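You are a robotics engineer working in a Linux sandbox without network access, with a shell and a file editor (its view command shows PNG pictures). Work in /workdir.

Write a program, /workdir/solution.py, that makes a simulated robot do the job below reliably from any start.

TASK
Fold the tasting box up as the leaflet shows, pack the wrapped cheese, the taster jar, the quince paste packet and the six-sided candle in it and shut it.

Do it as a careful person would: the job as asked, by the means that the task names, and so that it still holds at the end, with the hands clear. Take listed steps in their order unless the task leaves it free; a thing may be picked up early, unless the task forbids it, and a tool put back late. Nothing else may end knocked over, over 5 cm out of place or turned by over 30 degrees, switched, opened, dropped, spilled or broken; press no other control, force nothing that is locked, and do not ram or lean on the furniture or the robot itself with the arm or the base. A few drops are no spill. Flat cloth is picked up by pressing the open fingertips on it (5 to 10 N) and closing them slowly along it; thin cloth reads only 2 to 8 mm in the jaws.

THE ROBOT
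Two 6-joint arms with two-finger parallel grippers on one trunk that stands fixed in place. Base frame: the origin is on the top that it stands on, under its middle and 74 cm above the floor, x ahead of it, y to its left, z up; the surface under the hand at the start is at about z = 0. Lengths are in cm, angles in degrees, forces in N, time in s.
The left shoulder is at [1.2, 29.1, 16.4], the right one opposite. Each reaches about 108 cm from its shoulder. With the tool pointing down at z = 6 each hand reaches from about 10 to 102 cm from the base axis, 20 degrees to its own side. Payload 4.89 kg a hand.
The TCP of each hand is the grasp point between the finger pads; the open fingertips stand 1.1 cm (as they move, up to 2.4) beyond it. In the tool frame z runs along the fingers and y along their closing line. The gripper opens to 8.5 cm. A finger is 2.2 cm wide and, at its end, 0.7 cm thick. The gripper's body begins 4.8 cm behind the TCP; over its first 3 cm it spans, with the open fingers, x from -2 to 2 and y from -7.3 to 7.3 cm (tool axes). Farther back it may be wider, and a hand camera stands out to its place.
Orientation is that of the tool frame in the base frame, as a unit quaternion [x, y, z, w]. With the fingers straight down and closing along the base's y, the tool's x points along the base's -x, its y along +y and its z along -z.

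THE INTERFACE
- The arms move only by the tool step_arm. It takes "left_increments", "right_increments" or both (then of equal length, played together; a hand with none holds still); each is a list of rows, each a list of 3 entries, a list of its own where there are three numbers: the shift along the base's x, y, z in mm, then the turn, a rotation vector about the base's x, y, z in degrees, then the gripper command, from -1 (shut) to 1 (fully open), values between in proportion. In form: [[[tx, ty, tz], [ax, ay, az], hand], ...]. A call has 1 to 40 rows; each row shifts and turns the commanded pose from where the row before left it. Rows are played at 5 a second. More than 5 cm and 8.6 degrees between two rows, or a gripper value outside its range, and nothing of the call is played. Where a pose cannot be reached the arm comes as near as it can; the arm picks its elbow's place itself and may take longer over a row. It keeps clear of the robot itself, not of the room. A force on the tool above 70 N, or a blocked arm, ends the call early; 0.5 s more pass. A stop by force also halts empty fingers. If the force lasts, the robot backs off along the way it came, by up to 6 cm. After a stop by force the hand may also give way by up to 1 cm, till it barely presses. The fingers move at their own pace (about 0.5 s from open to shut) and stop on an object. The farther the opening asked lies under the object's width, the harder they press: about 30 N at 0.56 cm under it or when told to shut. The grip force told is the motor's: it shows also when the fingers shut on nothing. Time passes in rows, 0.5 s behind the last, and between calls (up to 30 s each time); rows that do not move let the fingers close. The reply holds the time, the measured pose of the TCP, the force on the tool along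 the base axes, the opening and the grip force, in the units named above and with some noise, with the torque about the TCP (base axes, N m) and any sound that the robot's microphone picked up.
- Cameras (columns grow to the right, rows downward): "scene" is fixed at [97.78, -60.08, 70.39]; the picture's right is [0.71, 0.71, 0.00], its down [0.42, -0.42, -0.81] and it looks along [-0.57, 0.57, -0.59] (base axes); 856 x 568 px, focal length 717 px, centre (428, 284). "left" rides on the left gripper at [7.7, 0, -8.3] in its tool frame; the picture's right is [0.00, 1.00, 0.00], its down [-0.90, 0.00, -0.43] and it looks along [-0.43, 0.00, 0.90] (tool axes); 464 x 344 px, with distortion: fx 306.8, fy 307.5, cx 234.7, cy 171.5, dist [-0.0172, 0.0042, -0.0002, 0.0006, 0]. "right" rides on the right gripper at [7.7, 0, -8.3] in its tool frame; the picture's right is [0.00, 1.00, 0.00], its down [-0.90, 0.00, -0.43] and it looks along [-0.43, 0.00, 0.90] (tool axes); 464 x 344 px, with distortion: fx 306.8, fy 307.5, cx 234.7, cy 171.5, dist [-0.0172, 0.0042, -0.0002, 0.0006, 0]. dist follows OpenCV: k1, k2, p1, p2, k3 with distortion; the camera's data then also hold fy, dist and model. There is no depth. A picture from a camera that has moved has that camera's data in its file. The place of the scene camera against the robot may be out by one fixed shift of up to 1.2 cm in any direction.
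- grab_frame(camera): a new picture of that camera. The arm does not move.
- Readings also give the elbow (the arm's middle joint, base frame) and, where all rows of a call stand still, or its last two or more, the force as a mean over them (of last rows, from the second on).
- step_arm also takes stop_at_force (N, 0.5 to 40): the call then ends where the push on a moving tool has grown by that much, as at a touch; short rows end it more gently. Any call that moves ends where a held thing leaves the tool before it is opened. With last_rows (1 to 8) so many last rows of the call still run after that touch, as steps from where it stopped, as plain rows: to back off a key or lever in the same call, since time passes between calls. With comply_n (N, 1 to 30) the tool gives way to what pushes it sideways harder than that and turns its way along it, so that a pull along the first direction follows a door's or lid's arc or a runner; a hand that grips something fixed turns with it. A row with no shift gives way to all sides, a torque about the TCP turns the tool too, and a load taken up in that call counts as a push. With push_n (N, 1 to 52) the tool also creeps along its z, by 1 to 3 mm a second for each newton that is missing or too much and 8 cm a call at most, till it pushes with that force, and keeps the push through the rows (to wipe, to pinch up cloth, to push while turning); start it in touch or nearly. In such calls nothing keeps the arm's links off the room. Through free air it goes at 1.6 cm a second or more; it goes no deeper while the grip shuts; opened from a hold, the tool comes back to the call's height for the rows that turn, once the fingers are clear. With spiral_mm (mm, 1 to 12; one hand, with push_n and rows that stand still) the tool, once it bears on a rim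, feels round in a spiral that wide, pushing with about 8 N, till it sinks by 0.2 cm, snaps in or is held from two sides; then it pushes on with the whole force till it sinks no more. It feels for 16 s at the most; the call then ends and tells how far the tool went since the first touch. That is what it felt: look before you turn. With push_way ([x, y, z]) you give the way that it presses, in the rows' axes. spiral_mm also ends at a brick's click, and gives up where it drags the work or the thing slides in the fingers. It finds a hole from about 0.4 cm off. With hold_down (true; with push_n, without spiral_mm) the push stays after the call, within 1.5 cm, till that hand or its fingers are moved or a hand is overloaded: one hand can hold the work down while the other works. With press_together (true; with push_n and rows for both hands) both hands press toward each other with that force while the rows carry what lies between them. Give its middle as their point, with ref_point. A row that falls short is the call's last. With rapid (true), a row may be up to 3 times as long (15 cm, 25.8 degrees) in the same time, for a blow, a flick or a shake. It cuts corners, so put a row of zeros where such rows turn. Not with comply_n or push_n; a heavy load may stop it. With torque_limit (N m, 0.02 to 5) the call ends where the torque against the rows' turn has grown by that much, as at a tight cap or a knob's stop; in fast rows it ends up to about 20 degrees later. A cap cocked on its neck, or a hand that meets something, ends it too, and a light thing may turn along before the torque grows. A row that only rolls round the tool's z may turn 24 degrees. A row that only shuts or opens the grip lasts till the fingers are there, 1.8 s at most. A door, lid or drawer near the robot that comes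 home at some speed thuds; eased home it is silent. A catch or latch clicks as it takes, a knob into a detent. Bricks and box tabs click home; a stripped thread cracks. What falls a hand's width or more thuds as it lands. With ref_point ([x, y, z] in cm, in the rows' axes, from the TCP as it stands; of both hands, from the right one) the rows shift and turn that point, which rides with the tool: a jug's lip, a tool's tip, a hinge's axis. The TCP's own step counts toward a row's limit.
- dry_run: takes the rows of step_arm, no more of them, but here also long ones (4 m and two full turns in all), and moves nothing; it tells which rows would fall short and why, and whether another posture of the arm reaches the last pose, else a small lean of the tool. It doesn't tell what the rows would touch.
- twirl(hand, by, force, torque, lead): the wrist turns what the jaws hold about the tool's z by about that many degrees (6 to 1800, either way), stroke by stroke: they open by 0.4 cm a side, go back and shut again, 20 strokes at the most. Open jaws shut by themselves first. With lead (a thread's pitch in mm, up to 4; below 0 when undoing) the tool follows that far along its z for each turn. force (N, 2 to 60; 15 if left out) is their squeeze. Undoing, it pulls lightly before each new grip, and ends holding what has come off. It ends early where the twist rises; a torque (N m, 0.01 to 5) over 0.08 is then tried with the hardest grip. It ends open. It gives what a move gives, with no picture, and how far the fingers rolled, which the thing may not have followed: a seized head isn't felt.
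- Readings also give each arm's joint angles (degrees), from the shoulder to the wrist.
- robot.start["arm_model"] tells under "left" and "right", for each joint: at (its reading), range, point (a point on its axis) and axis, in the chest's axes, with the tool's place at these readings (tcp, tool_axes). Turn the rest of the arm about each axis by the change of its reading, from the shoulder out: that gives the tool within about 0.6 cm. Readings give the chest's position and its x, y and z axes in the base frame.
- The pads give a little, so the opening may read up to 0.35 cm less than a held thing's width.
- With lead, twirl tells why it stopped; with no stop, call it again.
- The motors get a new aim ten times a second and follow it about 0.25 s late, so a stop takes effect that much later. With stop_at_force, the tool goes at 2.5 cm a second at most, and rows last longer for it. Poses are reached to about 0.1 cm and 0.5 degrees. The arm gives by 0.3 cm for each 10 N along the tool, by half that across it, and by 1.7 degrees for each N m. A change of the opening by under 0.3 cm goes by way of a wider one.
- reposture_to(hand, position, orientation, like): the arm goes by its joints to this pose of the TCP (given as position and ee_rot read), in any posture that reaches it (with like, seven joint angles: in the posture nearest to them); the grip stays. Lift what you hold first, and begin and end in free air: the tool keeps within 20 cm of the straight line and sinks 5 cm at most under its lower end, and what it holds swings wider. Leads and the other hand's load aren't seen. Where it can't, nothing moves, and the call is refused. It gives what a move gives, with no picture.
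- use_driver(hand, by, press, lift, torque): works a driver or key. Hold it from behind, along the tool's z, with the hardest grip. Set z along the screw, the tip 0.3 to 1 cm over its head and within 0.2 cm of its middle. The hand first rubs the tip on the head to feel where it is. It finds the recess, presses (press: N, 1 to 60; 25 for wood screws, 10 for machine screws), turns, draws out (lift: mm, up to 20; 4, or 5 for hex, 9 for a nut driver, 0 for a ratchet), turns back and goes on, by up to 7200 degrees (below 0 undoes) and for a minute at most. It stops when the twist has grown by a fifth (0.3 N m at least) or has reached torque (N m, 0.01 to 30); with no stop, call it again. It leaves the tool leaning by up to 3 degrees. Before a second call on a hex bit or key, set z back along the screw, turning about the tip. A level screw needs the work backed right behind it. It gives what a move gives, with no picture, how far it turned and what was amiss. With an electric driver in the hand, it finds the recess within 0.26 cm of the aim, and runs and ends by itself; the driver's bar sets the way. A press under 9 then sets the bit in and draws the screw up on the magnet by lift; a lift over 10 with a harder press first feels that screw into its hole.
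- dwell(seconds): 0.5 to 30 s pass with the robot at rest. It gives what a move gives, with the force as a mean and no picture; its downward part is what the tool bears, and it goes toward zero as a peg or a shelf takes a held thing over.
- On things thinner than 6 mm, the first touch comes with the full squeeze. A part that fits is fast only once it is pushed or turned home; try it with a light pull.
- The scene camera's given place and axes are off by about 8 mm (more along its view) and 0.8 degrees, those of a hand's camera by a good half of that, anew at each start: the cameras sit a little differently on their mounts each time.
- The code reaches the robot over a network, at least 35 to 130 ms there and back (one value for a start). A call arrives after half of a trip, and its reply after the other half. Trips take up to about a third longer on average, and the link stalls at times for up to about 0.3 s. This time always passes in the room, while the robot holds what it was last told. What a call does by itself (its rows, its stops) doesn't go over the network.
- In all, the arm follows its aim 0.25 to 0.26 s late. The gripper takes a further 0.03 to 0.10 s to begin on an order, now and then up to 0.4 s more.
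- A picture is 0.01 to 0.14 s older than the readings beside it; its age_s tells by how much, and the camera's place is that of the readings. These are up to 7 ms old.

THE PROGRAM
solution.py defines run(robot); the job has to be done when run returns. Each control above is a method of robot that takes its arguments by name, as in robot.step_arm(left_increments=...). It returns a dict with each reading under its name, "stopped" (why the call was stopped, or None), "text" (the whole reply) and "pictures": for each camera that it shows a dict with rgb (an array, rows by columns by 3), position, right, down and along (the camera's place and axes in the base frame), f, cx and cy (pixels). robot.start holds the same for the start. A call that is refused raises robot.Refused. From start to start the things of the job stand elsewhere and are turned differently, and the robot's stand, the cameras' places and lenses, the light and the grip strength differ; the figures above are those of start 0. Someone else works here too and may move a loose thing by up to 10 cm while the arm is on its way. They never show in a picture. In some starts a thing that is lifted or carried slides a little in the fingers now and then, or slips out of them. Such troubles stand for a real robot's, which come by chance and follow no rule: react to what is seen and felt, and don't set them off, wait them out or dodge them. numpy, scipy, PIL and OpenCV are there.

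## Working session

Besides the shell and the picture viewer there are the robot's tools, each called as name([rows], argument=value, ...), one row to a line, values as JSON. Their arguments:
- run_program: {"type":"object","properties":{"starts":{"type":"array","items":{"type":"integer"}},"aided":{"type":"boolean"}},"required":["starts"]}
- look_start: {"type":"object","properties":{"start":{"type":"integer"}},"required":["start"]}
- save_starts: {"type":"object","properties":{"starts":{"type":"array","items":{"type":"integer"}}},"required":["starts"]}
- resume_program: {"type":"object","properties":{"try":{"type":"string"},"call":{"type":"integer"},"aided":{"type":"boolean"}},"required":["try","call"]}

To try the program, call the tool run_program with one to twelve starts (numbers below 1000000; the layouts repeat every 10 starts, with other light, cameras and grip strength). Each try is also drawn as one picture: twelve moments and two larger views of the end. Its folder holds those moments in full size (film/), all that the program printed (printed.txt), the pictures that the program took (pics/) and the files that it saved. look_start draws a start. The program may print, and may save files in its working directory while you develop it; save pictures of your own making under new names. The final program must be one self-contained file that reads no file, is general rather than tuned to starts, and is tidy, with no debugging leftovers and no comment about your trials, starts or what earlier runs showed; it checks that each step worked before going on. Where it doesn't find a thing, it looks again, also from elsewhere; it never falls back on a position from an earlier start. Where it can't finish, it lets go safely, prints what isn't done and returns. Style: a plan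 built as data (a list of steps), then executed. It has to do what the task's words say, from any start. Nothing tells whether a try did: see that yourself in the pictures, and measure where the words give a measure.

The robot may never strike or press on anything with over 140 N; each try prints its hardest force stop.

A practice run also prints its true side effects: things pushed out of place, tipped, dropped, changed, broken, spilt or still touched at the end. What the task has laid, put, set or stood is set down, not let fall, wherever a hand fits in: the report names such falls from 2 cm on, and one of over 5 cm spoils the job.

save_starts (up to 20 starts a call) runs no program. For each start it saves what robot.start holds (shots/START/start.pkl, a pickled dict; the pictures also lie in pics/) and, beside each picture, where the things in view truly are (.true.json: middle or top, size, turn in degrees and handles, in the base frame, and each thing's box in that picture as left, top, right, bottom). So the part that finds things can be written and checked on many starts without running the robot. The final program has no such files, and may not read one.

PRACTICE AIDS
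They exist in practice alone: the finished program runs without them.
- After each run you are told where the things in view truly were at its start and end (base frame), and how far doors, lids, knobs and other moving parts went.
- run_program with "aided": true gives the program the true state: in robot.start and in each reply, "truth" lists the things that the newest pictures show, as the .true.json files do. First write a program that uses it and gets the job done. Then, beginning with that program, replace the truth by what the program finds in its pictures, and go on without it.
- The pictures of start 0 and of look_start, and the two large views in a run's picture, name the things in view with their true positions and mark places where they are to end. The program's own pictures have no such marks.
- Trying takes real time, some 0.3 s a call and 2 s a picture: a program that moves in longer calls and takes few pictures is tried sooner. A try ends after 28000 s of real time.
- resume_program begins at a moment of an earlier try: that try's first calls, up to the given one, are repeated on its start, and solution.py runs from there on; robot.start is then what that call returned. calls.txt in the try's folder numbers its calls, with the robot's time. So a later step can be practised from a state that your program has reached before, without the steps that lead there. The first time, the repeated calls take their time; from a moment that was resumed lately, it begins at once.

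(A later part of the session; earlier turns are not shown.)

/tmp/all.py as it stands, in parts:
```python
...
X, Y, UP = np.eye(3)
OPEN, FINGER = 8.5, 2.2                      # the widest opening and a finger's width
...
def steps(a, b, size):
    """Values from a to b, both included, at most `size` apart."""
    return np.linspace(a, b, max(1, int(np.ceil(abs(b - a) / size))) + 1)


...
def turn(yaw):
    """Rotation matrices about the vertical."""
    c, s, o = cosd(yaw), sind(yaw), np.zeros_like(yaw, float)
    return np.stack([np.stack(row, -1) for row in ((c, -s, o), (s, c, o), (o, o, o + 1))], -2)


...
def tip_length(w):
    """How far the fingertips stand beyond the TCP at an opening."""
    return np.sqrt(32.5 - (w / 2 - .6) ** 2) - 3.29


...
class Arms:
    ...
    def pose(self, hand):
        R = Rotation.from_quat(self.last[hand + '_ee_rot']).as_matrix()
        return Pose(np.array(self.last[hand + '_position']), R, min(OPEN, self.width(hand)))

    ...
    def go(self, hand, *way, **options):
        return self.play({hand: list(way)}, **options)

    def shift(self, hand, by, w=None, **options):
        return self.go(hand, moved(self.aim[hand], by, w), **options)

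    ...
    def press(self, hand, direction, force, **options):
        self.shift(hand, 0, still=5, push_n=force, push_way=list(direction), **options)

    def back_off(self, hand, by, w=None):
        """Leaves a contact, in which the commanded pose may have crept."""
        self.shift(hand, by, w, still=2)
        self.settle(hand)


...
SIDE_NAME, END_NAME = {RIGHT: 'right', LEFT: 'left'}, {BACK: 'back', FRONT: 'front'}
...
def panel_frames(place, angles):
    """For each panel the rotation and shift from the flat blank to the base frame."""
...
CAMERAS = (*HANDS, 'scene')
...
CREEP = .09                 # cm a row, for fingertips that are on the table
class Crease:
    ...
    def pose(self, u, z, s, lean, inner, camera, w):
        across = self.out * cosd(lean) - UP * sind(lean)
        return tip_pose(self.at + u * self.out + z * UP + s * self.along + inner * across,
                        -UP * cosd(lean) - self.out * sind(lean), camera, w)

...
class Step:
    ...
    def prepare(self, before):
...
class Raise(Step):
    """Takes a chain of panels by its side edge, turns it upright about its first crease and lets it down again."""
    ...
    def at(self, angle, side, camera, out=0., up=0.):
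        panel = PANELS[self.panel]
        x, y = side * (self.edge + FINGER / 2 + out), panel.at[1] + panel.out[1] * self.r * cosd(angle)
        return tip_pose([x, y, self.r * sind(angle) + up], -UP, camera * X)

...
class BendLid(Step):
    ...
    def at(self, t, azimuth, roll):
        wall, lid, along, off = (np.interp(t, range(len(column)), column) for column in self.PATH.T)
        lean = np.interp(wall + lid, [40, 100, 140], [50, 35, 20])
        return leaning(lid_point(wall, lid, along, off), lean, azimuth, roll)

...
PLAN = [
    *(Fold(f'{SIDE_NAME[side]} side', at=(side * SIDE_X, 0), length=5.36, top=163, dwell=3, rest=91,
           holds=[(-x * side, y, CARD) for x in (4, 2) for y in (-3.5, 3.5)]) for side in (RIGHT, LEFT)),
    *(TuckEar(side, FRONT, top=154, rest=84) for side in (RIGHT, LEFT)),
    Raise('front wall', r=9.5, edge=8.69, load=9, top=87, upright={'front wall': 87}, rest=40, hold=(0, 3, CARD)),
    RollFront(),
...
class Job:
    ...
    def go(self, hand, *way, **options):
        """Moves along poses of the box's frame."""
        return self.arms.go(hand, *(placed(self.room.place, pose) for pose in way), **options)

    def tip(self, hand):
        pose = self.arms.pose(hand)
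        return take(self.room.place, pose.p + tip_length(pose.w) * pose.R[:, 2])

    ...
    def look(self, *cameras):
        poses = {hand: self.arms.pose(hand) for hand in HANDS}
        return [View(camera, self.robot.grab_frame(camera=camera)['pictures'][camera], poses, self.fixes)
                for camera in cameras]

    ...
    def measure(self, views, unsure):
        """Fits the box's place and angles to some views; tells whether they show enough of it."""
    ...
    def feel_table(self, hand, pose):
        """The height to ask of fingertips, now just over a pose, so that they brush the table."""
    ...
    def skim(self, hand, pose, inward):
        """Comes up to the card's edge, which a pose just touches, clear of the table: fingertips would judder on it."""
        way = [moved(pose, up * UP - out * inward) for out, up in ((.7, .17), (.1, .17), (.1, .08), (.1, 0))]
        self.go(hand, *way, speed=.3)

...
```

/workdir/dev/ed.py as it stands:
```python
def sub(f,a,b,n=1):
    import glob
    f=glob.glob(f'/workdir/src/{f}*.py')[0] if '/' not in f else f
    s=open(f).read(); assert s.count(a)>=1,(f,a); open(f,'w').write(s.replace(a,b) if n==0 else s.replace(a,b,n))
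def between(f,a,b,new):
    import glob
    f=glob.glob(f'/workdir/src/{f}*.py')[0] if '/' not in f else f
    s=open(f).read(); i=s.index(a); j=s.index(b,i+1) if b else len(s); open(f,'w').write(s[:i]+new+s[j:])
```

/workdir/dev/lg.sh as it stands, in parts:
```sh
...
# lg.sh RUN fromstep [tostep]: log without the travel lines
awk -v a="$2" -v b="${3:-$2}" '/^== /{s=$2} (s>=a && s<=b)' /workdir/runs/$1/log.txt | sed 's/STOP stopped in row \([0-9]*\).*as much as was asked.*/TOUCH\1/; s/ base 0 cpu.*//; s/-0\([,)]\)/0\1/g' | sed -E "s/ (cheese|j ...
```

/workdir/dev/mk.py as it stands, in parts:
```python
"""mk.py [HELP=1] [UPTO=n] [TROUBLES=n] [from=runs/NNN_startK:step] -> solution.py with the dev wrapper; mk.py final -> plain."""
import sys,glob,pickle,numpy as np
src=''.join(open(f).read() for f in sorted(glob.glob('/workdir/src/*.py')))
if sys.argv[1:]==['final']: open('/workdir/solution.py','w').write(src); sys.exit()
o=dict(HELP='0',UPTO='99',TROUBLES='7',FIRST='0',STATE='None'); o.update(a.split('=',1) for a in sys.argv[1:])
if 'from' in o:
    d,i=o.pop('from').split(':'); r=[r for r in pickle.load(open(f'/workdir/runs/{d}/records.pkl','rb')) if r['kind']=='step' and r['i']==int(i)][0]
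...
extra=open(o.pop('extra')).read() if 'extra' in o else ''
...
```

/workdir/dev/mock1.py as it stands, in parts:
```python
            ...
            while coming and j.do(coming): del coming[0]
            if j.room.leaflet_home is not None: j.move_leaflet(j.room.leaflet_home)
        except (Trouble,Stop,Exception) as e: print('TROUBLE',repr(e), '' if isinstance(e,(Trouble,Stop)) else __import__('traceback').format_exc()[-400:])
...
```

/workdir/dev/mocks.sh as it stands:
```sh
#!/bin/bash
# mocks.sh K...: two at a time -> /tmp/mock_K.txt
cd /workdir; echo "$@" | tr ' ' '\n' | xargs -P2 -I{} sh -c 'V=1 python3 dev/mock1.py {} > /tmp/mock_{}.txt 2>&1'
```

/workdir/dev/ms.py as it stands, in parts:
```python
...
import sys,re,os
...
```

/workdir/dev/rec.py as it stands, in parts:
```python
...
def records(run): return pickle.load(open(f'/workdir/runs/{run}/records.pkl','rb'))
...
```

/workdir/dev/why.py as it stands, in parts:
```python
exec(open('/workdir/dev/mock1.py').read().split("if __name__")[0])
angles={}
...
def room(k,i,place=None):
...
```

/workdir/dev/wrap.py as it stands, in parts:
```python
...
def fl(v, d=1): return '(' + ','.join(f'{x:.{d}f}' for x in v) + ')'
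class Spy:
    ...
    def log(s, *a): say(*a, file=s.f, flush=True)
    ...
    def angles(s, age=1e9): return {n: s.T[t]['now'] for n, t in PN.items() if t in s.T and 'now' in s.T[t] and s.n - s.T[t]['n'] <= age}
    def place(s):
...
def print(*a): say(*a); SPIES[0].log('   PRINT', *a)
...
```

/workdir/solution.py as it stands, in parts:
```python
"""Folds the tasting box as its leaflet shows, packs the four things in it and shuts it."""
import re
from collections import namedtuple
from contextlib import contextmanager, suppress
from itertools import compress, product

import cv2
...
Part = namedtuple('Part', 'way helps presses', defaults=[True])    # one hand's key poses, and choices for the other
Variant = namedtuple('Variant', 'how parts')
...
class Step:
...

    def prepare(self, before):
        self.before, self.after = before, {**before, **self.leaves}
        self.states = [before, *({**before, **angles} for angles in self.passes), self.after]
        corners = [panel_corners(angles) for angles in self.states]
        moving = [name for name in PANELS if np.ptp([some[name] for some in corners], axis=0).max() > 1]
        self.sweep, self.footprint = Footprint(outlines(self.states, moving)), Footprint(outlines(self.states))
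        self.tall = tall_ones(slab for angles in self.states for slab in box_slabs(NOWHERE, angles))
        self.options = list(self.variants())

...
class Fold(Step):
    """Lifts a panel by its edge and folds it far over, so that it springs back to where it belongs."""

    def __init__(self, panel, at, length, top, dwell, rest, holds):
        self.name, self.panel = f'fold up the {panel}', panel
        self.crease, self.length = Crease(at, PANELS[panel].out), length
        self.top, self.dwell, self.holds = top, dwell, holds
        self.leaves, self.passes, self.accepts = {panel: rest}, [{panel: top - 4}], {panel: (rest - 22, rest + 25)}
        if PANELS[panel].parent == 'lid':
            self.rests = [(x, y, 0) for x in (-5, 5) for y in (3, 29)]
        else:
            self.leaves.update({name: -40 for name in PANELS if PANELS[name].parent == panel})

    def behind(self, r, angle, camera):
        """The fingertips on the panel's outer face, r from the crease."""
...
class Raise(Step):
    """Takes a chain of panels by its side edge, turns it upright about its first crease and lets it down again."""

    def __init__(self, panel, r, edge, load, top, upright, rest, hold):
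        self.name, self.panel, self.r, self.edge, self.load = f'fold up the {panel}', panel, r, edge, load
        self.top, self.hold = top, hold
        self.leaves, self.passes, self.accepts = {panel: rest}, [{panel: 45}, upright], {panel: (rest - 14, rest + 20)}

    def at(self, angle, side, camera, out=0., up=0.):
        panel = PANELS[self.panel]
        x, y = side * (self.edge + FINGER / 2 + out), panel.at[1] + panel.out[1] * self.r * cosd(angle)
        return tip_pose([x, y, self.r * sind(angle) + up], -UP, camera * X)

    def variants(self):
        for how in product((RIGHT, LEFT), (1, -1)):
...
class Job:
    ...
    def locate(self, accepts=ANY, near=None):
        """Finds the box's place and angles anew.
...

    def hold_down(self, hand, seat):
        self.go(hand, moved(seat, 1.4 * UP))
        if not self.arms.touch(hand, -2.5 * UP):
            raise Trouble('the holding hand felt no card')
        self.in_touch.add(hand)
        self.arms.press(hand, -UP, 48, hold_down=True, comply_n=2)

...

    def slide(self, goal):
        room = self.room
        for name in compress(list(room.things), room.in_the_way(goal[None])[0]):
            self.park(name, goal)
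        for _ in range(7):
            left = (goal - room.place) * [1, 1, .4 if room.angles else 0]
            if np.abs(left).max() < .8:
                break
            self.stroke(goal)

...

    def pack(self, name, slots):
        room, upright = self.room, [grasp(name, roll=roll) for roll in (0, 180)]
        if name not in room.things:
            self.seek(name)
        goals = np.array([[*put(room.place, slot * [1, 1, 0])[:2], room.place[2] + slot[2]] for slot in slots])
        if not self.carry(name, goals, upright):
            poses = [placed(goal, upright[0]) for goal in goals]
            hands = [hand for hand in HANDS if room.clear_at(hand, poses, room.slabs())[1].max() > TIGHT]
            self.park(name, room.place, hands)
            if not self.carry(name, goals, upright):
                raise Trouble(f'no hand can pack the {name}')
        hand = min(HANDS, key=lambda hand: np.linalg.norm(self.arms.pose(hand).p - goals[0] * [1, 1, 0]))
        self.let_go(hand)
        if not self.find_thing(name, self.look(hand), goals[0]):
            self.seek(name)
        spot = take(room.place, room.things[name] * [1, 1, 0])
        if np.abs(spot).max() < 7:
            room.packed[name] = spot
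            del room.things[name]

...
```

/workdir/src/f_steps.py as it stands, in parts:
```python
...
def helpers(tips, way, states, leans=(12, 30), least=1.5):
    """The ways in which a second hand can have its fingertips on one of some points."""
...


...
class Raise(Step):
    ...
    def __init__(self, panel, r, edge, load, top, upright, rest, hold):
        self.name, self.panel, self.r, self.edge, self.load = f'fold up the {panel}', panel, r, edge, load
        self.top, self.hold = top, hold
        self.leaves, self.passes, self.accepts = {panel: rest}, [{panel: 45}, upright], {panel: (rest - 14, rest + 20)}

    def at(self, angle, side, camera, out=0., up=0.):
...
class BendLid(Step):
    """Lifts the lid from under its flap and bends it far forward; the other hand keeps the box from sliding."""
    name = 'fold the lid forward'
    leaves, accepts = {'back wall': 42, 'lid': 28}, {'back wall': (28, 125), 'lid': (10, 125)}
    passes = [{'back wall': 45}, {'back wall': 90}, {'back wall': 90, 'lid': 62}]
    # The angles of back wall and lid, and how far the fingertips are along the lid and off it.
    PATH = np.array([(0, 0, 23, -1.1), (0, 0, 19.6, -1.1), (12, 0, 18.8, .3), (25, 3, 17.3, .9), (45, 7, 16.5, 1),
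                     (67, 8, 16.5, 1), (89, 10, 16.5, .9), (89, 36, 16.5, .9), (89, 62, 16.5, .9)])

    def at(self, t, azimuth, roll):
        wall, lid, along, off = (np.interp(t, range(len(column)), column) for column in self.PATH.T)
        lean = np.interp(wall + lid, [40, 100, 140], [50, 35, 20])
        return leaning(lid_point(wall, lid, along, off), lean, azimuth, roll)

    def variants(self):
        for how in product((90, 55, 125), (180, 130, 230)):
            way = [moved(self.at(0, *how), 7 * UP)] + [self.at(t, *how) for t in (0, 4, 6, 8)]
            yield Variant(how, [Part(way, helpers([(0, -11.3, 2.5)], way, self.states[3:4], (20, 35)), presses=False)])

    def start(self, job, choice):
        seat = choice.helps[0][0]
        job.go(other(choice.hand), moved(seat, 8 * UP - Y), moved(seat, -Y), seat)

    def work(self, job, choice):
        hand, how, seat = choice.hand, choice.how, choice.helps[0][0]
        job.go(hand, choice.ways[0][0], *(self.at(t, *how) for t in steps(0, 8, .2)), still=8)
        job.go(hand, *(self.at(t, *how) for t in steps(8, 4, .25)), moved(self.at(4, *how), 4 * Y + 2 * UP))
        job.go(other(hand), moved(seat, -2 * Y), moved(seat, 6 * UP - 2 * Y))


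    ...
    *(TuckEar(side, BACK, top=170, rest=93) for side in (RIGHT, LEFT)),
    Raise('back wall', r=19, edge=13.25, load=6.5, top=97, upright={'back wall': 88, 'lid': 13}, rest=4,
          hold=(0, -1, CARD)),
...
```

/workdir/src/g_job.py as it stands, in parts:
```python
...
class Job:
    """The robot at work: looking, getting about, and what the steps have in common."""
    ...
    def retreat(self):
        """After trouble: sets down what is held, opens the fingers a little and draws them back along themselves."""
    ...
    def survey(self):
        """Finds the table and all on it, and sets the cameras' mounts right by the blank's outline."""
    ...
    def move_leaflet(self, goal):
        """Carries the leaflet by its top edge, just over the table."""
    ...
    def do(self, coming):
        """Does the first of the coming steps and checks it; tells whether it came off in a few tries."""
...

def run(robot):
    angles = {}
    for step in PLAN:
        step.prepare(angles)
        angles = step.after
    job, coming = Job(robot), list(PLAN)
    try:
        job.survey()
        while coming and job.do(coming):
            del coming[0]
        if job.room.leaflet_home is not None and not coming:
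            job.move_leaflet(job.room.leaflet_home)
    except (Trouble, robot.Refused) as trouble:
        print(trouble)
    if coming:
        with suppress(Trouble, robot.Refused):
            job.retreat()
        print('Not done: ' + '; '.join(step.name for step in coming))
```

```bash
cd /workdir && cat > /tmp/x1.py <<'E'

def exp_work(self, job, choice):
    hand, how, S = choice.hand, choice.how, job.robot
    inward = -how[0] * X; way = turn(job.room.place[2]) @ inward
    for load, extra, chunk, pace in TRIALS:
        S.log('TRIAL', load, extra, chunk, pace)
        job.go(hand, self.at(0, *how, .7, 8), self.at(0, *how, .7, .7))
        up = job.feel_table(hand, self.at(0, *how, .7)) + extra
        job.skim(hand, self.at(0, *how, 0, up), inward)
        job.go(hand, self.at(0, *how, -.1, up), speed=CREEP)
        job.arms.press(hand, way, load)
        for a in range(0, 36, chunk):
            job.go(hand, *(self.at(angle, *how, -.1, up) for angle in steps(a, a + chunk, np.degrees(pace / self.r))[1:]), still=1, push_n=load, push_way=list(way))
            A = S.angles(); F = panel_frames(S.place(), A); n = f'{SIDE_NAME[how[0]]} wing'; R, t = F[n]; p = job.arms.pose(hand)
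            S.log('      in wing', fl((p.p + tip_length(0) * p.R[:, 2] - t) @ R, 2), A.get('back wall'), A.get('lid'), A.get(n))
            if abs(job.tip(hand)[0]) < 13.5: break
        job.arms.back_off(hand, way * (abs(job.tip(hand)[0]) - self.edge - FINGER / 2 - 1.2))
        job.arms.shift(hand, 6 * UP)
        job.measure(job.look(*CAMERAS), [])
    raise KeyboardInterrupt
Raise.work = exp_work
TRIALS = [(6.5, 0, 4, .4), (6.5, .12, 4, .4), (6.5, 0, 36, .4), (6.5, .12, 36, .4)]
E
python3 dev/mk.py from=056_start38:8 extra=/tmp/x1.py
```

```text
resume at call 444
```

resume_program(try="056_start38", call=444, aided=true)

```text
start 38: the program ran to its end; ended at 942 s after 60 calls; force stops 0; side effects: tasting box is still touched; picture: runs/057_start38/film.png
truly, at the start (base frame, cm): tasting box middle [11.6, 24.3, 0.2], turned -179.0 degrees; wrapped cheese middle [0.9, 61.5, 1.4], turned 66.0 degrees; tasting box inside top [11.6, 24.2, 0.3], turned -179.0 degrees; taster jar middle [32.3, 39.2, 1.6], turned -58.0 degrees; quince paste packet middle [20.7, 59.7, 1.2], turned 12.0 degrees; six-sided candle middle [2.9, -24.9, 1.3], turned 41.0 degrees; leaflet middle [39.9, 3.7, 13.3], turned -87.0 degrees; tasting box left back ear middle [23.6, 12.3, 0.2], turned to 0.0 degrees (shut 90.0, open 0.0); tasting box left lid wing middle [22.8, 0.1, 0.2], turned to 0.0 degrees (shut 90.0, open 0.0); tasting box left side middle [23.4, 24.6, 0.2], turned to 0.0 degrees (shut 90.0, open 0.0); tasting box lid middle [12.0, 0.2, 0.2], turned to 0.0 degrees (shut 90.0, open 0.0); tasting box back wall middle [11.8, 12.0, 0.2], turned to -0.0 degrees (shut 90.0, open 0.0); tasting box lid flap middle [12.2, -11.1, 0.2], turned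 to 0.0 degrees (shut 90.0, open 0.0)
truly, at the end (base frame, cm): tasting box middle [45.1, 24.4, 0.1], turned 88.0 degrees; wrapped cheese middle [0.9, 61.5, 1.4], turned 66.0 degrees; tasting box inside top [44.9, 24.4, 0.3], turned 88.0 degrees; taster jar middle [44.9, 65.9, 1.6], turned -25.0 degrees; quince paste packet middle [20.7, 59.7, 1.2], turned 12.0 degrees; six-sided candle middle [2.9, -24.9, 1.3], turned 41.0 degrees; tasting box inner wall middle [54.0, 24.0, 3.0], turned to 99.2 degrees (shut 90.0, open 0.0); tasting box left side middle [44.7, 15.3, 2.8], turned to 91.4 degrees (shut 90.0, open 0.0); tasting box right side middle [45.4, 33.4, 2.8], turned to 91.4 degrees (shut 90.0, open 0.0); tasting box left back ear middle [35.6, 18.6, 2.7], turned to 92.5 degrees (shut 90.0, open 0.0); tasting box right back ear middle [36.1, 30.9, 2.7], turned to 92.3 degrees (shut 90.0, open 0.0); tasting box back wall middle [32.7, 24.9, 0.1], turned to 0.1 degrees (shut 90.0, open 0.0); tasting box left lid wing middle [20.2, 14.6, 0.2], turned to 0.5 degrees (shut 90.0, open 0.0); tasting box lid middle [21.0, 25.3, 0.2], turned to 0.1 degrees (shut 90.0, open 0.0); tasting box lid flap middle [9.6, 25.8, 0.2], turned to -1.1 degrees (shut 90.0, open 0.0); tasting box right lid wing middle [21.0, 36.1, 0.2], turned to 0.2 degrees (shut 90.0, open 0.0)
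truly, parts that move: tasting box left back ear turns from 90 (shut) to 0 (open) degrees: 0 at the start, -78.8 to 169.4 on the way, 92.5 at the end; tasting box left lid wing turns from 90 (shut) to 0 (open) degrees: 0 at the start, -0.1 to 7.3 on the way, 0.5 at the end; tasting box left side turns from 90 (shut) to 0 (open) degrees: 0 at the start, 0 to 161.4 on the way, 91.4 at the end; tasting box lid turns from 90 (shut) to 0 (open) degrees: 0 at the start, -0.5 to 8.5 on the way, 0.1 at the end; tasting box back wall turns from 90 (shut) to 0 (open) degrees: -0 at the start, -1.4 to 11.4 on the way, 0.1 at the end; tasting box lid flap turns from 90 (shut) to 0 (open) degrees: 0 at the start, -1.4 to 0 on the way, -1.1 at the end; tasting box right side turns from 90 (shut) to 0 (open) degrees: 0 at the start, 0 to 160.9 on the way, 91.4 at the end; tasting box right front ear turns from 90 (shut) to 0 (open) degrees: -0 at the start, -77.8 to 150.7 on the way, 89.6 at the end
left 10 clock 941.9
```

```bash
cd /workdir; grep -E "TRIAL|in wing|exp_work|press" runs/057_start38/log.txt | sed -E 's/^[0-9]+ [0-9]+s //; s/lF\([^)]*\)//' | cut -c1-110
```

```text
press<hold_down L6 tip(-0.00,-1.02,0.78) w0.03 F(0,3,45) |   
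TRIAL 6.5 0 4 0.4
exp_work  R7 tip(-14.99,28.82,0.90) w0.02 F(1,-0,0) | jar=(44.9,65.9,1.6,-25.0)  
skim<exp_work  R7 tip(-14.47,28.71,0.01) w0.02 F(0,1,2) |   
exp_work  R4 tip(-14.35,28.71,0.01) w0.02 F(-4,0,3) |   
press<exp_work  R6 tip(-14.30,28.74,0.01) w0.02 F(-8,1,5) |   
exp_work  R5 tip(-14.32,28.65,1.23) w0.02 F(-5,-0,-0) | bw=3 lid=1 at=(45.0,24.3,88.3)  
      in wing (-14.32,28.68,0.02) 2.6 1.3 0.4
exp_work  R5 tip(-14.23,28.56,2.48) w0.02 F(-6,-1,0) | bw=5 lid=3 lw=1 at=(45.0,24.3,88.4)  
      in wing (-14.23,28.71,0.06) 4.7 3.3 0.7
exp_work  R5 tip(-14.24,28.32,3.80) w0.02 F(-5,1,-1) | bw=7 lid=6 lw=2 at=(45.0,24.4,88.3)  
      in wing (-14.24,28.69,0.02) 7.0 5.5 1.7
exp_work  R5 tip(-14.36,27.93,5.06) w0.02 F(-6,1,-1) | bw=9 lid=7 at=(45.1,24.4,87.9)  
      in wing (-14.36,28.61,0.05) 9.4 7.3 2.3
exp_work  R5 tip(-14.27,27.48,6.27) w0.02 F(-5,2,0) | bw=11 lid=8 flap=-1 lw=5  
      in wing (-14.29,28.56,0.09) 11.4 8.5 5.4
exp_work  R5 tip(-13.65,26.98,7.64) w0.02 F(0,0,-0) | bw=8 lid=7 flap=0 lw=0  
      in wing (-13.68,28.40,3.34) 8.3 7.3 0.4
back_off<exp_work  R3 tip(-15.78,26.92,7.57) w0.02 F(0,-1,0) |   
exp_work  R3 tip(-15.76,27.00,13.54) w0.02 F(-0,0,0) |   
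TRIAL 6.5 0.12 4 0.4
exp_work  R6 tip(-16.02,28.28,0.68) w0.02 F(1,-1,-0) | wt=80 bw=7 at=(45.1,24.3,87.8)  
skim<exp_work  R6 tip(-15.37,28.20,0.02) w0.02 F(0,-0,-0) |   
exp_work  R4 tip(-15.13,28.20,0.07) w0.02 F(-1,0,-0) |   
press<exp_work  R6 tip(-14.40,28.29,0.02) w0.02 F(-7,-1,-0) | bw=5 lid=5  
exp_work  R5 tip(-14.37,28.28,1.20) w0.02 F(-5,-1,-2) | bw=6 lw=7  
      in wing (-14.09,28.19,-2.39) 5.6 4.6 7.3
back_off<exp_work  R3 tip(-16.25,28.19,1.39) w0.02 F(-0,1,-0) | lw=0  
exp_work  R3 tip(-16.21,28.37,7.39) w0.02 F(0,1,-1) | at=(45.1,24.3,88.0)  
TRIAL 6.5 0 36 0.4
exp_work  R5 tip(-15.57,28.36,0.64) w0.02 F(0,-0,-0) | bw=5 lid=4 at=(45.1,24.3,88.2)  
skim<exp_work  R6 tip(-15.04,28.33,0.03) w0.02 F(0,1,0) |   
exp_work  R4 tip(-14.83,28.33,0.04) w0.02 F(0,0,1) |   
press<exp_work  R6 tip(-14.41,28.11,0.03) w0.02 F(-5,-2,-0) | at=(45.1,24.3,87.8)  
exp_work  R31 tip(-10.53,24.61,11.21) w0.02 F(0,-0,0) | flap=-1 lw=1  
      in wing (-10.67,24.63,11.14) 0.3 -0.2 0.7
back_off<exp_work  R4 tip(-16.31,24.47,11.06) w0.02 F(1,-0,-0) |   
exp_work  R3 tip(-16.46,24.55,17.11) w0.02 F(-0,0,0) |   
TRIAL 6.5 0.12 36 0.4
exp_work  R8 tip(-14.81,28.83,0.75) w0.02 F(-0,0,0) |   
skim<exp_work  R6 tip(-14.56,28.75,0.11) w0.02 F(-1,1,-0) |   
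exp_work  R4 tip(-14.35,28.82,0.06) w0.02 F(-2,-2,1) | flap=0 lw=0  
press<exp_work  R6 tip(-14.29,28.84,0.04) w0.02 F(-7,0,1) |   
exp_work  R31 tip(-10.61,25.27,11.30) w0.02 F(-0,-0,1) | flap=-1 at=(45.1,24.4,87.9)  
      in wing (-10.71,25.31,11.24) 0.1 0.1 0.5
back_off<exp_work  R4 tip(-15.63,25.21,11.30) w0.02 F(1,-0,-0) |   
exp_work  R3 tip(-15.60,25.15,17.33) w0.02 F(0,0,0) |   
```

```bash
cd /workdir && ls runs/057_start38/pics/*.png | tail -22 | xargs -n1 basename | tr '\n' ' '; python3 - <<'E'
import pickle
R=pickle.load(open('/workdir/runs/057_start38/records.pkl','rb'))
for i,r in enumerate(R): print(i,r['kind'],[v[:2] for v in r['views']],r['true'][1].get('back wall'))
E
T=1 N=1 python3 dev/rec.py 057_start38 3 | cut -c1-100
```

```text
491_scene.png 494_left.png 495_right.png 496_scene.png 500_left.png 501_right.png 502_scene.png 516_left.png 517_right.png 518_scene.png 527_left.png 528_right.png 529_scene.png 538_left.png 539_right.png 540_scene.png 549_left.png 550_right.png 551_scene.png 0 step [] -0.0
1 measure [(0, 'left'), (1, 'right'), (2, 'scene')] -0.0
2 measure [(3, 'left'), (4, 'right'), (5, 'scene')] 0.1
3 measure [(6, 'left'), (7, 'right'), (8, 'scene')] 7.6
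4 measure [(9, 'left'), (10, 'right'), (11, 'scene')] 5.6
5 measure [(12, 'left'), (13, 'right'), (14, 'scene')] 0.3
6 measure [(15, 'left'), (16, 'right'), (17, 'scene')] 0.1
3 True [  -0.1     0.02 -358.18] {'right side': (90, 91), 'right back ear': (93, 92), 'right front e
```

View /workdir/v/a.png

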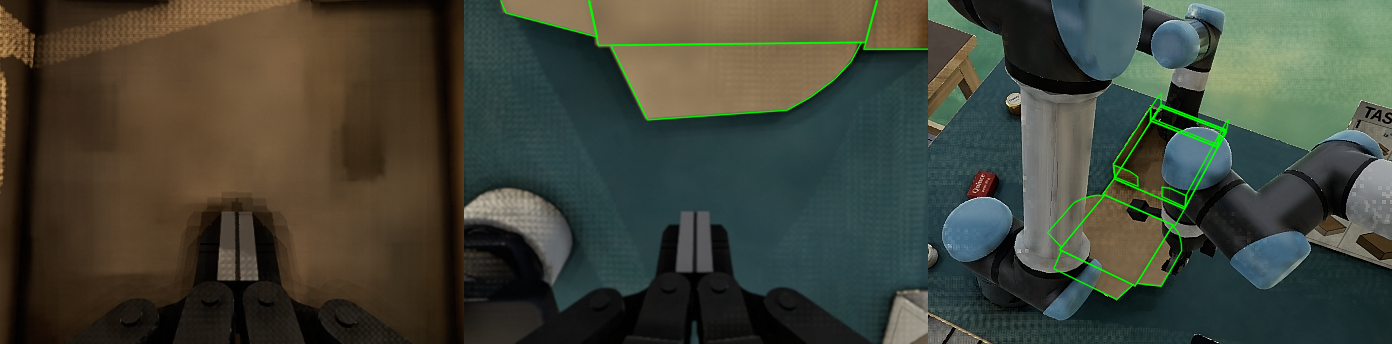

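```bash
cd /workdir && python3 - <<'E'
exec(open('dev/ed.py').read())
sub('f_',"""        self.leaves, self.passes, self.accepts = {panel: rest}, [{panel: 45}, upright], {panel: (rest - 14, rest + 20)}
""","""        self.leaves, self.accepts = {panel: rest}, {panel: (rest - 14, rest + 20)}
        self.passes = [*({panel: angle} for angle in (17, 30, 45, 65)), upright]
""")
sub('f_',"passes = [{'back wall': 45}, {'back wall': 90}, {'back wall': 90, 'lid': 62}]","passes = [*({'back wall': angle} for angle in (17, 30, 45, 65, 90)), {'back wall': 90, 'lid': 62}]")
sub('f_',"self.states[3:4]","self.states[-2:-1]")
sub('f_',"edge=13.25, load=6.5,","edge=13.25, load=7,")
E
(NT=0 bash dev/mocks.sh 8 0 1 5 9 2 3 4 6 7 18 28 12 13 14 16 17 10 11 15 19 > /dev/null 2>&1 &)
for r in 056_start38 056_start35; do TH=1; grep -B7 -A3 "not in the fingers" runs/$r/log.txt | cut -c1-200; echo; done
```

```text
   LEAFLET True (48.4,-25.7,273.0)
56 151s travel<bring L40 tip(-28.85,-15.80,21.57) w8.46 F(0,1,0) |   
57 154s travel<bring L9 tip(-21.16,-18.17,16.68) w8.46 F(0,0,1) | at=(11.6,24.3,-178.9)  
   THING#8 jar True err (0.07,-0.15,-2.00)
59 156s carry<park L5 tip(-21.08,-14.13,7.54) w6.79 F(0,0,-0) | jar=(34.6,44.1,1.6,-55.0)  
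60 159s carry<park L13 tip(-21.06,-14.35,1.50) w6.79 F(-1,-0,-0) |   
61 161s carry<park L5 tip(-21.06,-14.14,0.95) w3.79 F(-0,0,-1) |   
   PRINT fold up the right side: the jar is not in the fingers
   RETREAT
62 162s retreat<retreat L3 tip(-21.06,-14.22,1.15) w5.24 F(1,0,0) |   
63 164s back_off<retreat L5 tip(-20.94,-16.31,6.73) w5.24 F(-0,1,-0) |   
--
722 1393s travel<bring L7 tip(52.10,21.51,16.86) w8.53 F(0,1,1) |   
   THING#103 jar True err (0.00,0.00,-5.00)
724 1395s carry<pack L4 tip(52.16,21.89,7.50) w6.83 F(-0,1,-0) |   
725 1398s carry<pack L13 tip(52.10,21.92,1.36) w6.83 F(-0,-0,-0) |   
726 1400s carry<pack L5 tip(52.10,21.91,0.94) w4.78 F(-2,0,-1) | jar=(44.9,66.1,1.6,-26.0)  
727 1402s carry<pack L4 tip(52.09,21.88,8.78) w3.83 F(1,-1,-1) | jar=(44.9,66.1,1.6,-29.0) STOP stopped in row 4 (left hand): the held thing left the tool; the commanded pose is now the measured one 
728 1403s carry<pack L2 tip(51.92,21.78,8.74) w3.83 F(-1,1,0) |   
   PRINT pack the jar: the jar is not in the fingers
   RETREAT
729 1404s retreat<retreat L3 tip(51.93,21.78,8.97) w5.31 F(1,0,1) |   
730 1406s back_off<retreat L5 tip(51.95,21.90,14.95) w5.31 F(1,-0,0) |   

494 921s back_off<carry R5 tip(-23.61,44.26,9.31) w5.33 F(1,0,0) |   
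495 924s travel<bring R10 tip(-23.61,44.03,17.07) w8.51 F(-0,-1,-0) |   
   THING#76 candle True err (0.00,0.10,1.00)
497 925s carry<pack R5 tip(-23.88,45.31,7.21) w6.33 F(-0,-0,-1) |   
498 929s carry<pack R13 tip(-23.88,45.38,1.43) w6.33 F(0,1,-0) | leaflet=(18.4,14.1,13.3,87.0)  
499 930s carry<pack R5 tip(-23.84,45.39,1.00) w4.20 F(-1,-0,0) | candle=(42.3,37.2,1.4,-180.0)tilt1  
500 932s carry<pack R4 tip(-23.84,45.37,9.03) w3.28 F(-0,1,-0) | candle=(41.3,36.9,1.3,180.0) leaflet=(18.4,14.0,13.3,86.0)  
   PRINT pack the candle: the candle is not in the fingers
   RETREAT
501 933s retreat<retreat R3 tip(-23.84,45.37,9.22) w4.79 F(-1,-0,-0) |   
502 935s back_off<retreat R5 tip(-23.67,45.47,15.06) w4.78 F(0,0,-0) |   
```

```bash
cd /workdir && python3 - <<'E'
exec(open('dev/ed.py').read())
between('g_',"\n\ndef run(robot):",None,'''
    def put_leaflet_back(self):
        room = self.room
        for room.failures in range(3):
            try:
                if room.leaflet_home is not None:
                    self.move_leaflet(room.leaflet_home)
                    room.leaflet_home = None
            except Trouble as trouble:
                print(f'put the leaflet back: {trouble}')
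                self.retreat()


def run(robot):
    angles = {}
    for step in PLAN:
        step.prepare(angles)
        angles = step.after
    job, coming = Job(robot), list(PLAN)
    try:
        job.survey()
        while coming and job.do(coming):
            del coming[0]
        if not coming:
            job.put_leaflet_back()
    except (Trouble, robot.Refused) as trouble:
        print(trouble)
    undone = [step.name for step in coming] + ['put the leaflet back'] * (job.room.leaflet_home is not None)
    if undone:
        with suppress(Trouble, robot.Refused):
            job.retreat()
        print('Not done: ' + '; '.join(undone))
''')
s=open('dev/mock1.py').read()
s=s.replace("if j.room.leaflet_home is not None: j.move_leaflet(j.room.leaflet_home)","j.put_leaflet_back()"); open('dev/mock1.py','w').write(s)
E
tail -45 src/g_job.py | head -24; sleep 500; python3 dev/ms.py 8 0 1 5 9 2 3 4 6 7
```

```text
                if self.room.failures and step.needs and not step.needs.done(self.room):
                    step.needs.do(self, self.arrange([step.needs, *coming]))
                    self.locate(step.accepts)
                step.do(self, self.arrange(coming))
                self.locate(step.accepts)
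                if step.done(self.room):
                    return True
                print(f'{step.name}: it did not stay')
                known = True
            except Trouble as trouble:
                print(f'{step.name}: {trouble}')
                known = False
        return False

    def put_leaflet_back(self):
        room = self.room
        for room.failures in range(3):
            try:
                if room.leaflet_home is not None:
                    self.move_leaflet(room.leaflet_home)
                    room.leaflet_home = None
            except Trouble as trouble:
                print(f'put the leaflet back: {trouble}')
                self.retreat()
8 LF s s L L s L L L s L R R s R R R R p L L p L L R s L LF <left 0 calls 386> t 1072 noroute 3
0 R L R s R R s R1.7 s R L s R s L R1.5 R R L R L R s R <left 0 calls 349> t 945 noroute 1
1 p s s L R s L1.8 s R R R L s L L L s R L LF p L R R LF p L L s L LF <left 0 calls 416> t 1113 noroute 1
5 R L R R R R1.9 p s R L s L R L R L L L L s R(cpu33) s R1.6 <left 0 calls 340> t 893 noroute 3
9 R L R s R R p R s R L p s L R L L R R L L s R(cpu48) s R <left 0 calls 361> t 994 noroute 2
2 L s R R R L L L R s L L L L p R R R R L s L <left 0 calls 331> t 902 noroute 2
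3 R p s L R p s R R s R L s L L L p s L L L L L L s L{'room right': -0.2} s L <left 0 calls 382> t 1076 noroute 4
4 L s R R R1.7 R s R L p s L L L L L L L p L L L s L <left 0 calls 348> t 955 noroute 1
6 L s R R R L L L p p s L L L L L L L R R L s L <left 0 calls 339> t 919 noroute 1
7 R p s L R s R L R L L s L L L L L p L L p L L s L <left 0 calls 357> t 951 noroute 4
```

```bash
cd /workdir && python3 - <<'E'
exec(open('dev/ed.py').read())
sub('g_',"""                    self.locate(step.accepts)
                step.do""","""                    self.locate(step.needs.accepts)
                step.do""")
sub('a_','''"""Folds the tasting box as its leaflet shows, packs the four things in it and shuts it."""''','''"""Folds the tasting box as its leaflet shows, packs the four things in it and shuts it.

PLAN lists the steps in the leaflet's order. For each one the job picks a hand and a pose that are clear of all on the
table (sliding the box, or setting things or the leaflet aside, if there are none), does it, and checks it by fitting a
model of the box's panels to new pictures. A step that did not come off is tried again.
"""''')
sub('f_','''    """Lifts a panel by its edge and folds it far over, so that it springs back to where it belongs."""
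''','''    """Lifts a panel by its edge and folds it far over, so that it springs back to where it belongs.

    The panel has its crease `at` a place and is `length` long. It is taken to the angle `top`, followed up there
    `dwell` times, and then comes to `rest`. The other hand presses on one of the points `holds`.
    """
''')
sub('f_','''    """Takes a chain of panels by its side edge, turns it upright about its first crease and lets it down again."""
''','''    """Takes a chain of panels by its side edge, turns it upright about its first crease and lets it down again.

    The fingers push with `load` on the edge, `r` from the crease and `edge` from the box's middle line. At the angle
    `top` the panels stand `upright`; afterwards they come to `rest`. The other hand presses on the point `hold`.
    """
''')
sub('f_','''    def prepare(self, before):
''','''    def prepare(self, before):
        """Works out what the step sweeps and in which ways it can be done, from the panels' angles before it."""
''')
sub('g_','''    def slide(self, goal):
''','''    def slide(self, goal):
        """Sets aside the things that are in the way and slides the box to a goal."""
''')
sub('g_','''    def pack(self, name, slots):
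''','''    def pack(self, name, slots):
        """Takes a thing to one of some places in the tray, if need be by way of the table, and sees that it is in."""
''')
sub('g_','''    def hold_down(self, hand, seat):
''','''    def hold_down(self, hand, seat):
        """Presses a hand on the card and leaves it pressing."""
''')
sub('g_','''    def put_leaflet_back(self):
''','''    def put_leaflet_back(self):
        """Returns the leaflet to where it stood, if it was moved aside."""
''')
E
python3 dev/mk.py final; python3 -c "import ast;ast.parse(open('solution.py').read())"; awk 'length>120' solution.py; wc -l solution.py; grep -n -i "truth\|open(\|pickle\|trial\|start [0-9]" solution.py; sed -n '/^SPREADS/,/^class Job/p' solution.py; python3 dev/ms.py 18 28 12 13 14 16 17 10 11 15 19
```

```text
            yield Variant(how, [Part(way, helpers([(0, -11.3, 2.5)], way, self.states[-2:-1], (20, 35)), presses=False)])
2210 solution.py
SPREADS = {'base': 4, 'back wall': 10, 'lid': 8, 'flap': 8}        # how far resting angles may be off; others: 3
ROUND = (90, 0), (20, 0), (-50, 0), (-125, 0), (-175, 0), (-165, 28)
SECOND_ROUND = (-150, 0), (-90, 0), (-15, 0), (55, 0), (120, 0)
ANY = {}                                                           # no panel has to stand at any angle
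DRAG = .68                                                         # the blank follows a fingertip on it by this share


class Job:
18 <HIGH> LF s s L L s L L L L R R R L L R L L R p L R s L LF <left 0 calls 361> t 1010 noroute 7
28 <HIGH> LF p p s s s R L s L L L L R R R L L R p L L L L R s R LF <left 0 calls 386> t 1066 noroute 6
12 L L s R R R R L p s L L R L L L L L R L s L <left 0 calls 332> t 902 noroute 9
13 L s L R p s R R s p R L s L L L s L L L L L p L L s L <left 0 calls 374> t 1016 noroute 4
14 L s R R R L L{'arms': 0.1} L s L L R R L R L p R R L s L <left 0 calls 327> t 902 noroute 6
16 L s L R R L L L p s L L L L L L L p L L L s L <left 0 calls 341> t 944 noroute 1
17 R s R R R R s R L L L L s R L R L{'arms': -1.0} R R L s L <left 0 calls 332> t 901 noroute 7
10 s L s R s R R R s R L L L1.5 L R1.7 L L p L p L L L s L <left 0 calls 365> t 1008 noroute 0
11 s s L1.6 R s R s R R R L s L L1.7 s L s R L p L LF p L R L s R(cpu42) s R1.0 LF <left 0 calls 418> t 1134 noroute 3
15 R s L R R R R1.6 s R L s L R L R L L p L p L s R(cpu40) s R1.8 <left 0 calls 358> t 955 noroute 2
19 R L R s R R s R s R p s L L R L R R R L p L s R(cpu50) s R1.7 <left 0 calls 368> t 988 noroute 2
```

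```bash
cd /workdir && grep -n "Variant(how, \[Part(way, helpers" src/f_steps.py && awk 'length>120{print FILENAME": "FNR}' src/*.py; cat dev/mk.py
```

```text
191:            yield Variant(how, [Part(way, helpers([self.hold], way, self.states))])
352:            yield Variant(how, [Part(way, helpers([(0, -11.3, 2.5)], way, self.states[-2:-1], (20, 35)), presses=False)])
src/f_steps.py: 352
"""mk.py [HELP=1] [UPTO=n] [TROUBLES=n] [from=runs/NNN_startK:step] -> solution.py with the dev wrapper; mk.py final -> plain."""
import sys,glob,pickle,numpy as np
src=''.join(open(f).read() for f in sorted(glob.glob('/workdir/src/*.py')))
if sys.argv[1:]==['final']: open('/workdir/solution.py','w').write(src); sys.exit()
o=dict(HELP='0',UPTO='99',TROUBLES='7',FIRST='0',STATE='None'); o.update(a.split('=',1) for a in sys.argv[1:])
if 'from' in o:
    d,i=o.pop('from').split(':'); r=[r for r in pickle.load(open(f'/workdir/runs/{d}/records.pkl','rb')) if r['kind']=='step' and r['i']==int(i)][0]
    np.set_printoptions(precision=5); o['STATE']=repr(r['state']).replace('array(','np.array('); o['FIRST']=i; print('resume at call',r['state']['n'])
extra=open(o.pop('extra')).read() if 'extra' in o else ''
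open('/workdir/solution.py','w').write(src+open('/workdir/dev/wrap.py').read()+''.join(f'{k} = {v}\n' for k,v in o.items())+extra)
```

```bash
cd /workdir && sed -n 335,360p src/f_steps.py
```

```text
class BendLid(Step):
    """Lifts the lid from under its flap and bends it far forward; the other hand keeps the box from sliding."""
    name = 'fold the lid forward'
    leaves, accepts = {'back wall': 42, 'lid': 28}, {'back wall': (28, 125), 'lid': (10, 125)}
    passes = [*({'back wall': angle} for angle in (17, 30, 45, 65, 90)), {'back wall': 90, 'lid': 62}]
    # The angles of back wall and lid, and how far the fingertips are along the lid and off it.
    PATH = np.array([(0, 0, 23, -1.1), (0, 0, 19.6, -1.1), (12, 0, 18.8, .3), (25, 3, 17.3, .9), (45, 7, 16.5, 1),
                     (67, 8, 16.5, 1), (89, 10, 16.5, .9), (89, 36, 16.5, .9), (89, 62, 16.5, .9)])

    def at(self, t, azimuth, roll):
        wall, lid, along, off = (np.interp(t, range(len(column)), column) for column in self.PATH.T)
        lean = np.interp(wall + lid, [40, 100, 140], [50, 35, 20])
        return leaning(lid_point(wall, lid, along, off), lean, azimuth, roll)

    def variants(self):
        for how in product((90, 55, 125), (180, 130, 230)):
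            way = [moved(self.at(0, *how), 7 * UP)] + [self.at(t, *how) for t in (0, 4, 6, 8)]
            yield Variant(how, [Part(way, helpers([(0, -11.3, 2.5)], way, self.states[-2:-1], (20, 35)), presses=False)])

    def start(self, job, choice):
        seat = choice.helps[0][0]
        job.go(other(choice.hand), moved(seat, 8 * UP - Y), moved(seat, -Y), seat)

    def work(self, job, choice):
        hand, how, seat = choice.hand, choice.how, choice.helps[0][0]
        job.go(hand, choice.ways[0][0], *(self.at(t, *how) for t in steps(0, 8, .2)), still=8)
```

```bash
cd /workdir && python3 - <<'E'
p='src/f_steps.py'
s=open(p).read()
a="""            yield Variant(how, [Part(way, helpers([(0, -11.3, 2.5)], way, self.states[-2:-1], (20, 35)), presses=False)])
"""
b="""            helps = helpers([(0, -11.3, 2.5)], way, self.states[-2:-1], (20, 35))
            yield Variant(how, [Part(way, helps, presses=False)])
"""
assert s.count(a)==1
open(p,'w').write(s.replace(a,b))
E
python3 dev/mk.py final && python3 -c "import ast;ast.parse(open('solution.py').read())" && wc -l solution.py && awk 'length>120' solution.py; grep -n -i "truth\|open(\|pickle\|start [0-9]\|trial\|debug" solution.py | head -20; md5sum solution.py; cp solution.py /tmp/final_a.py; cp -r src /tmp/src_final_a
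```

```text
2211 solution.py
6b83582025797fa12efda8d57d3b859f  solution.py
```

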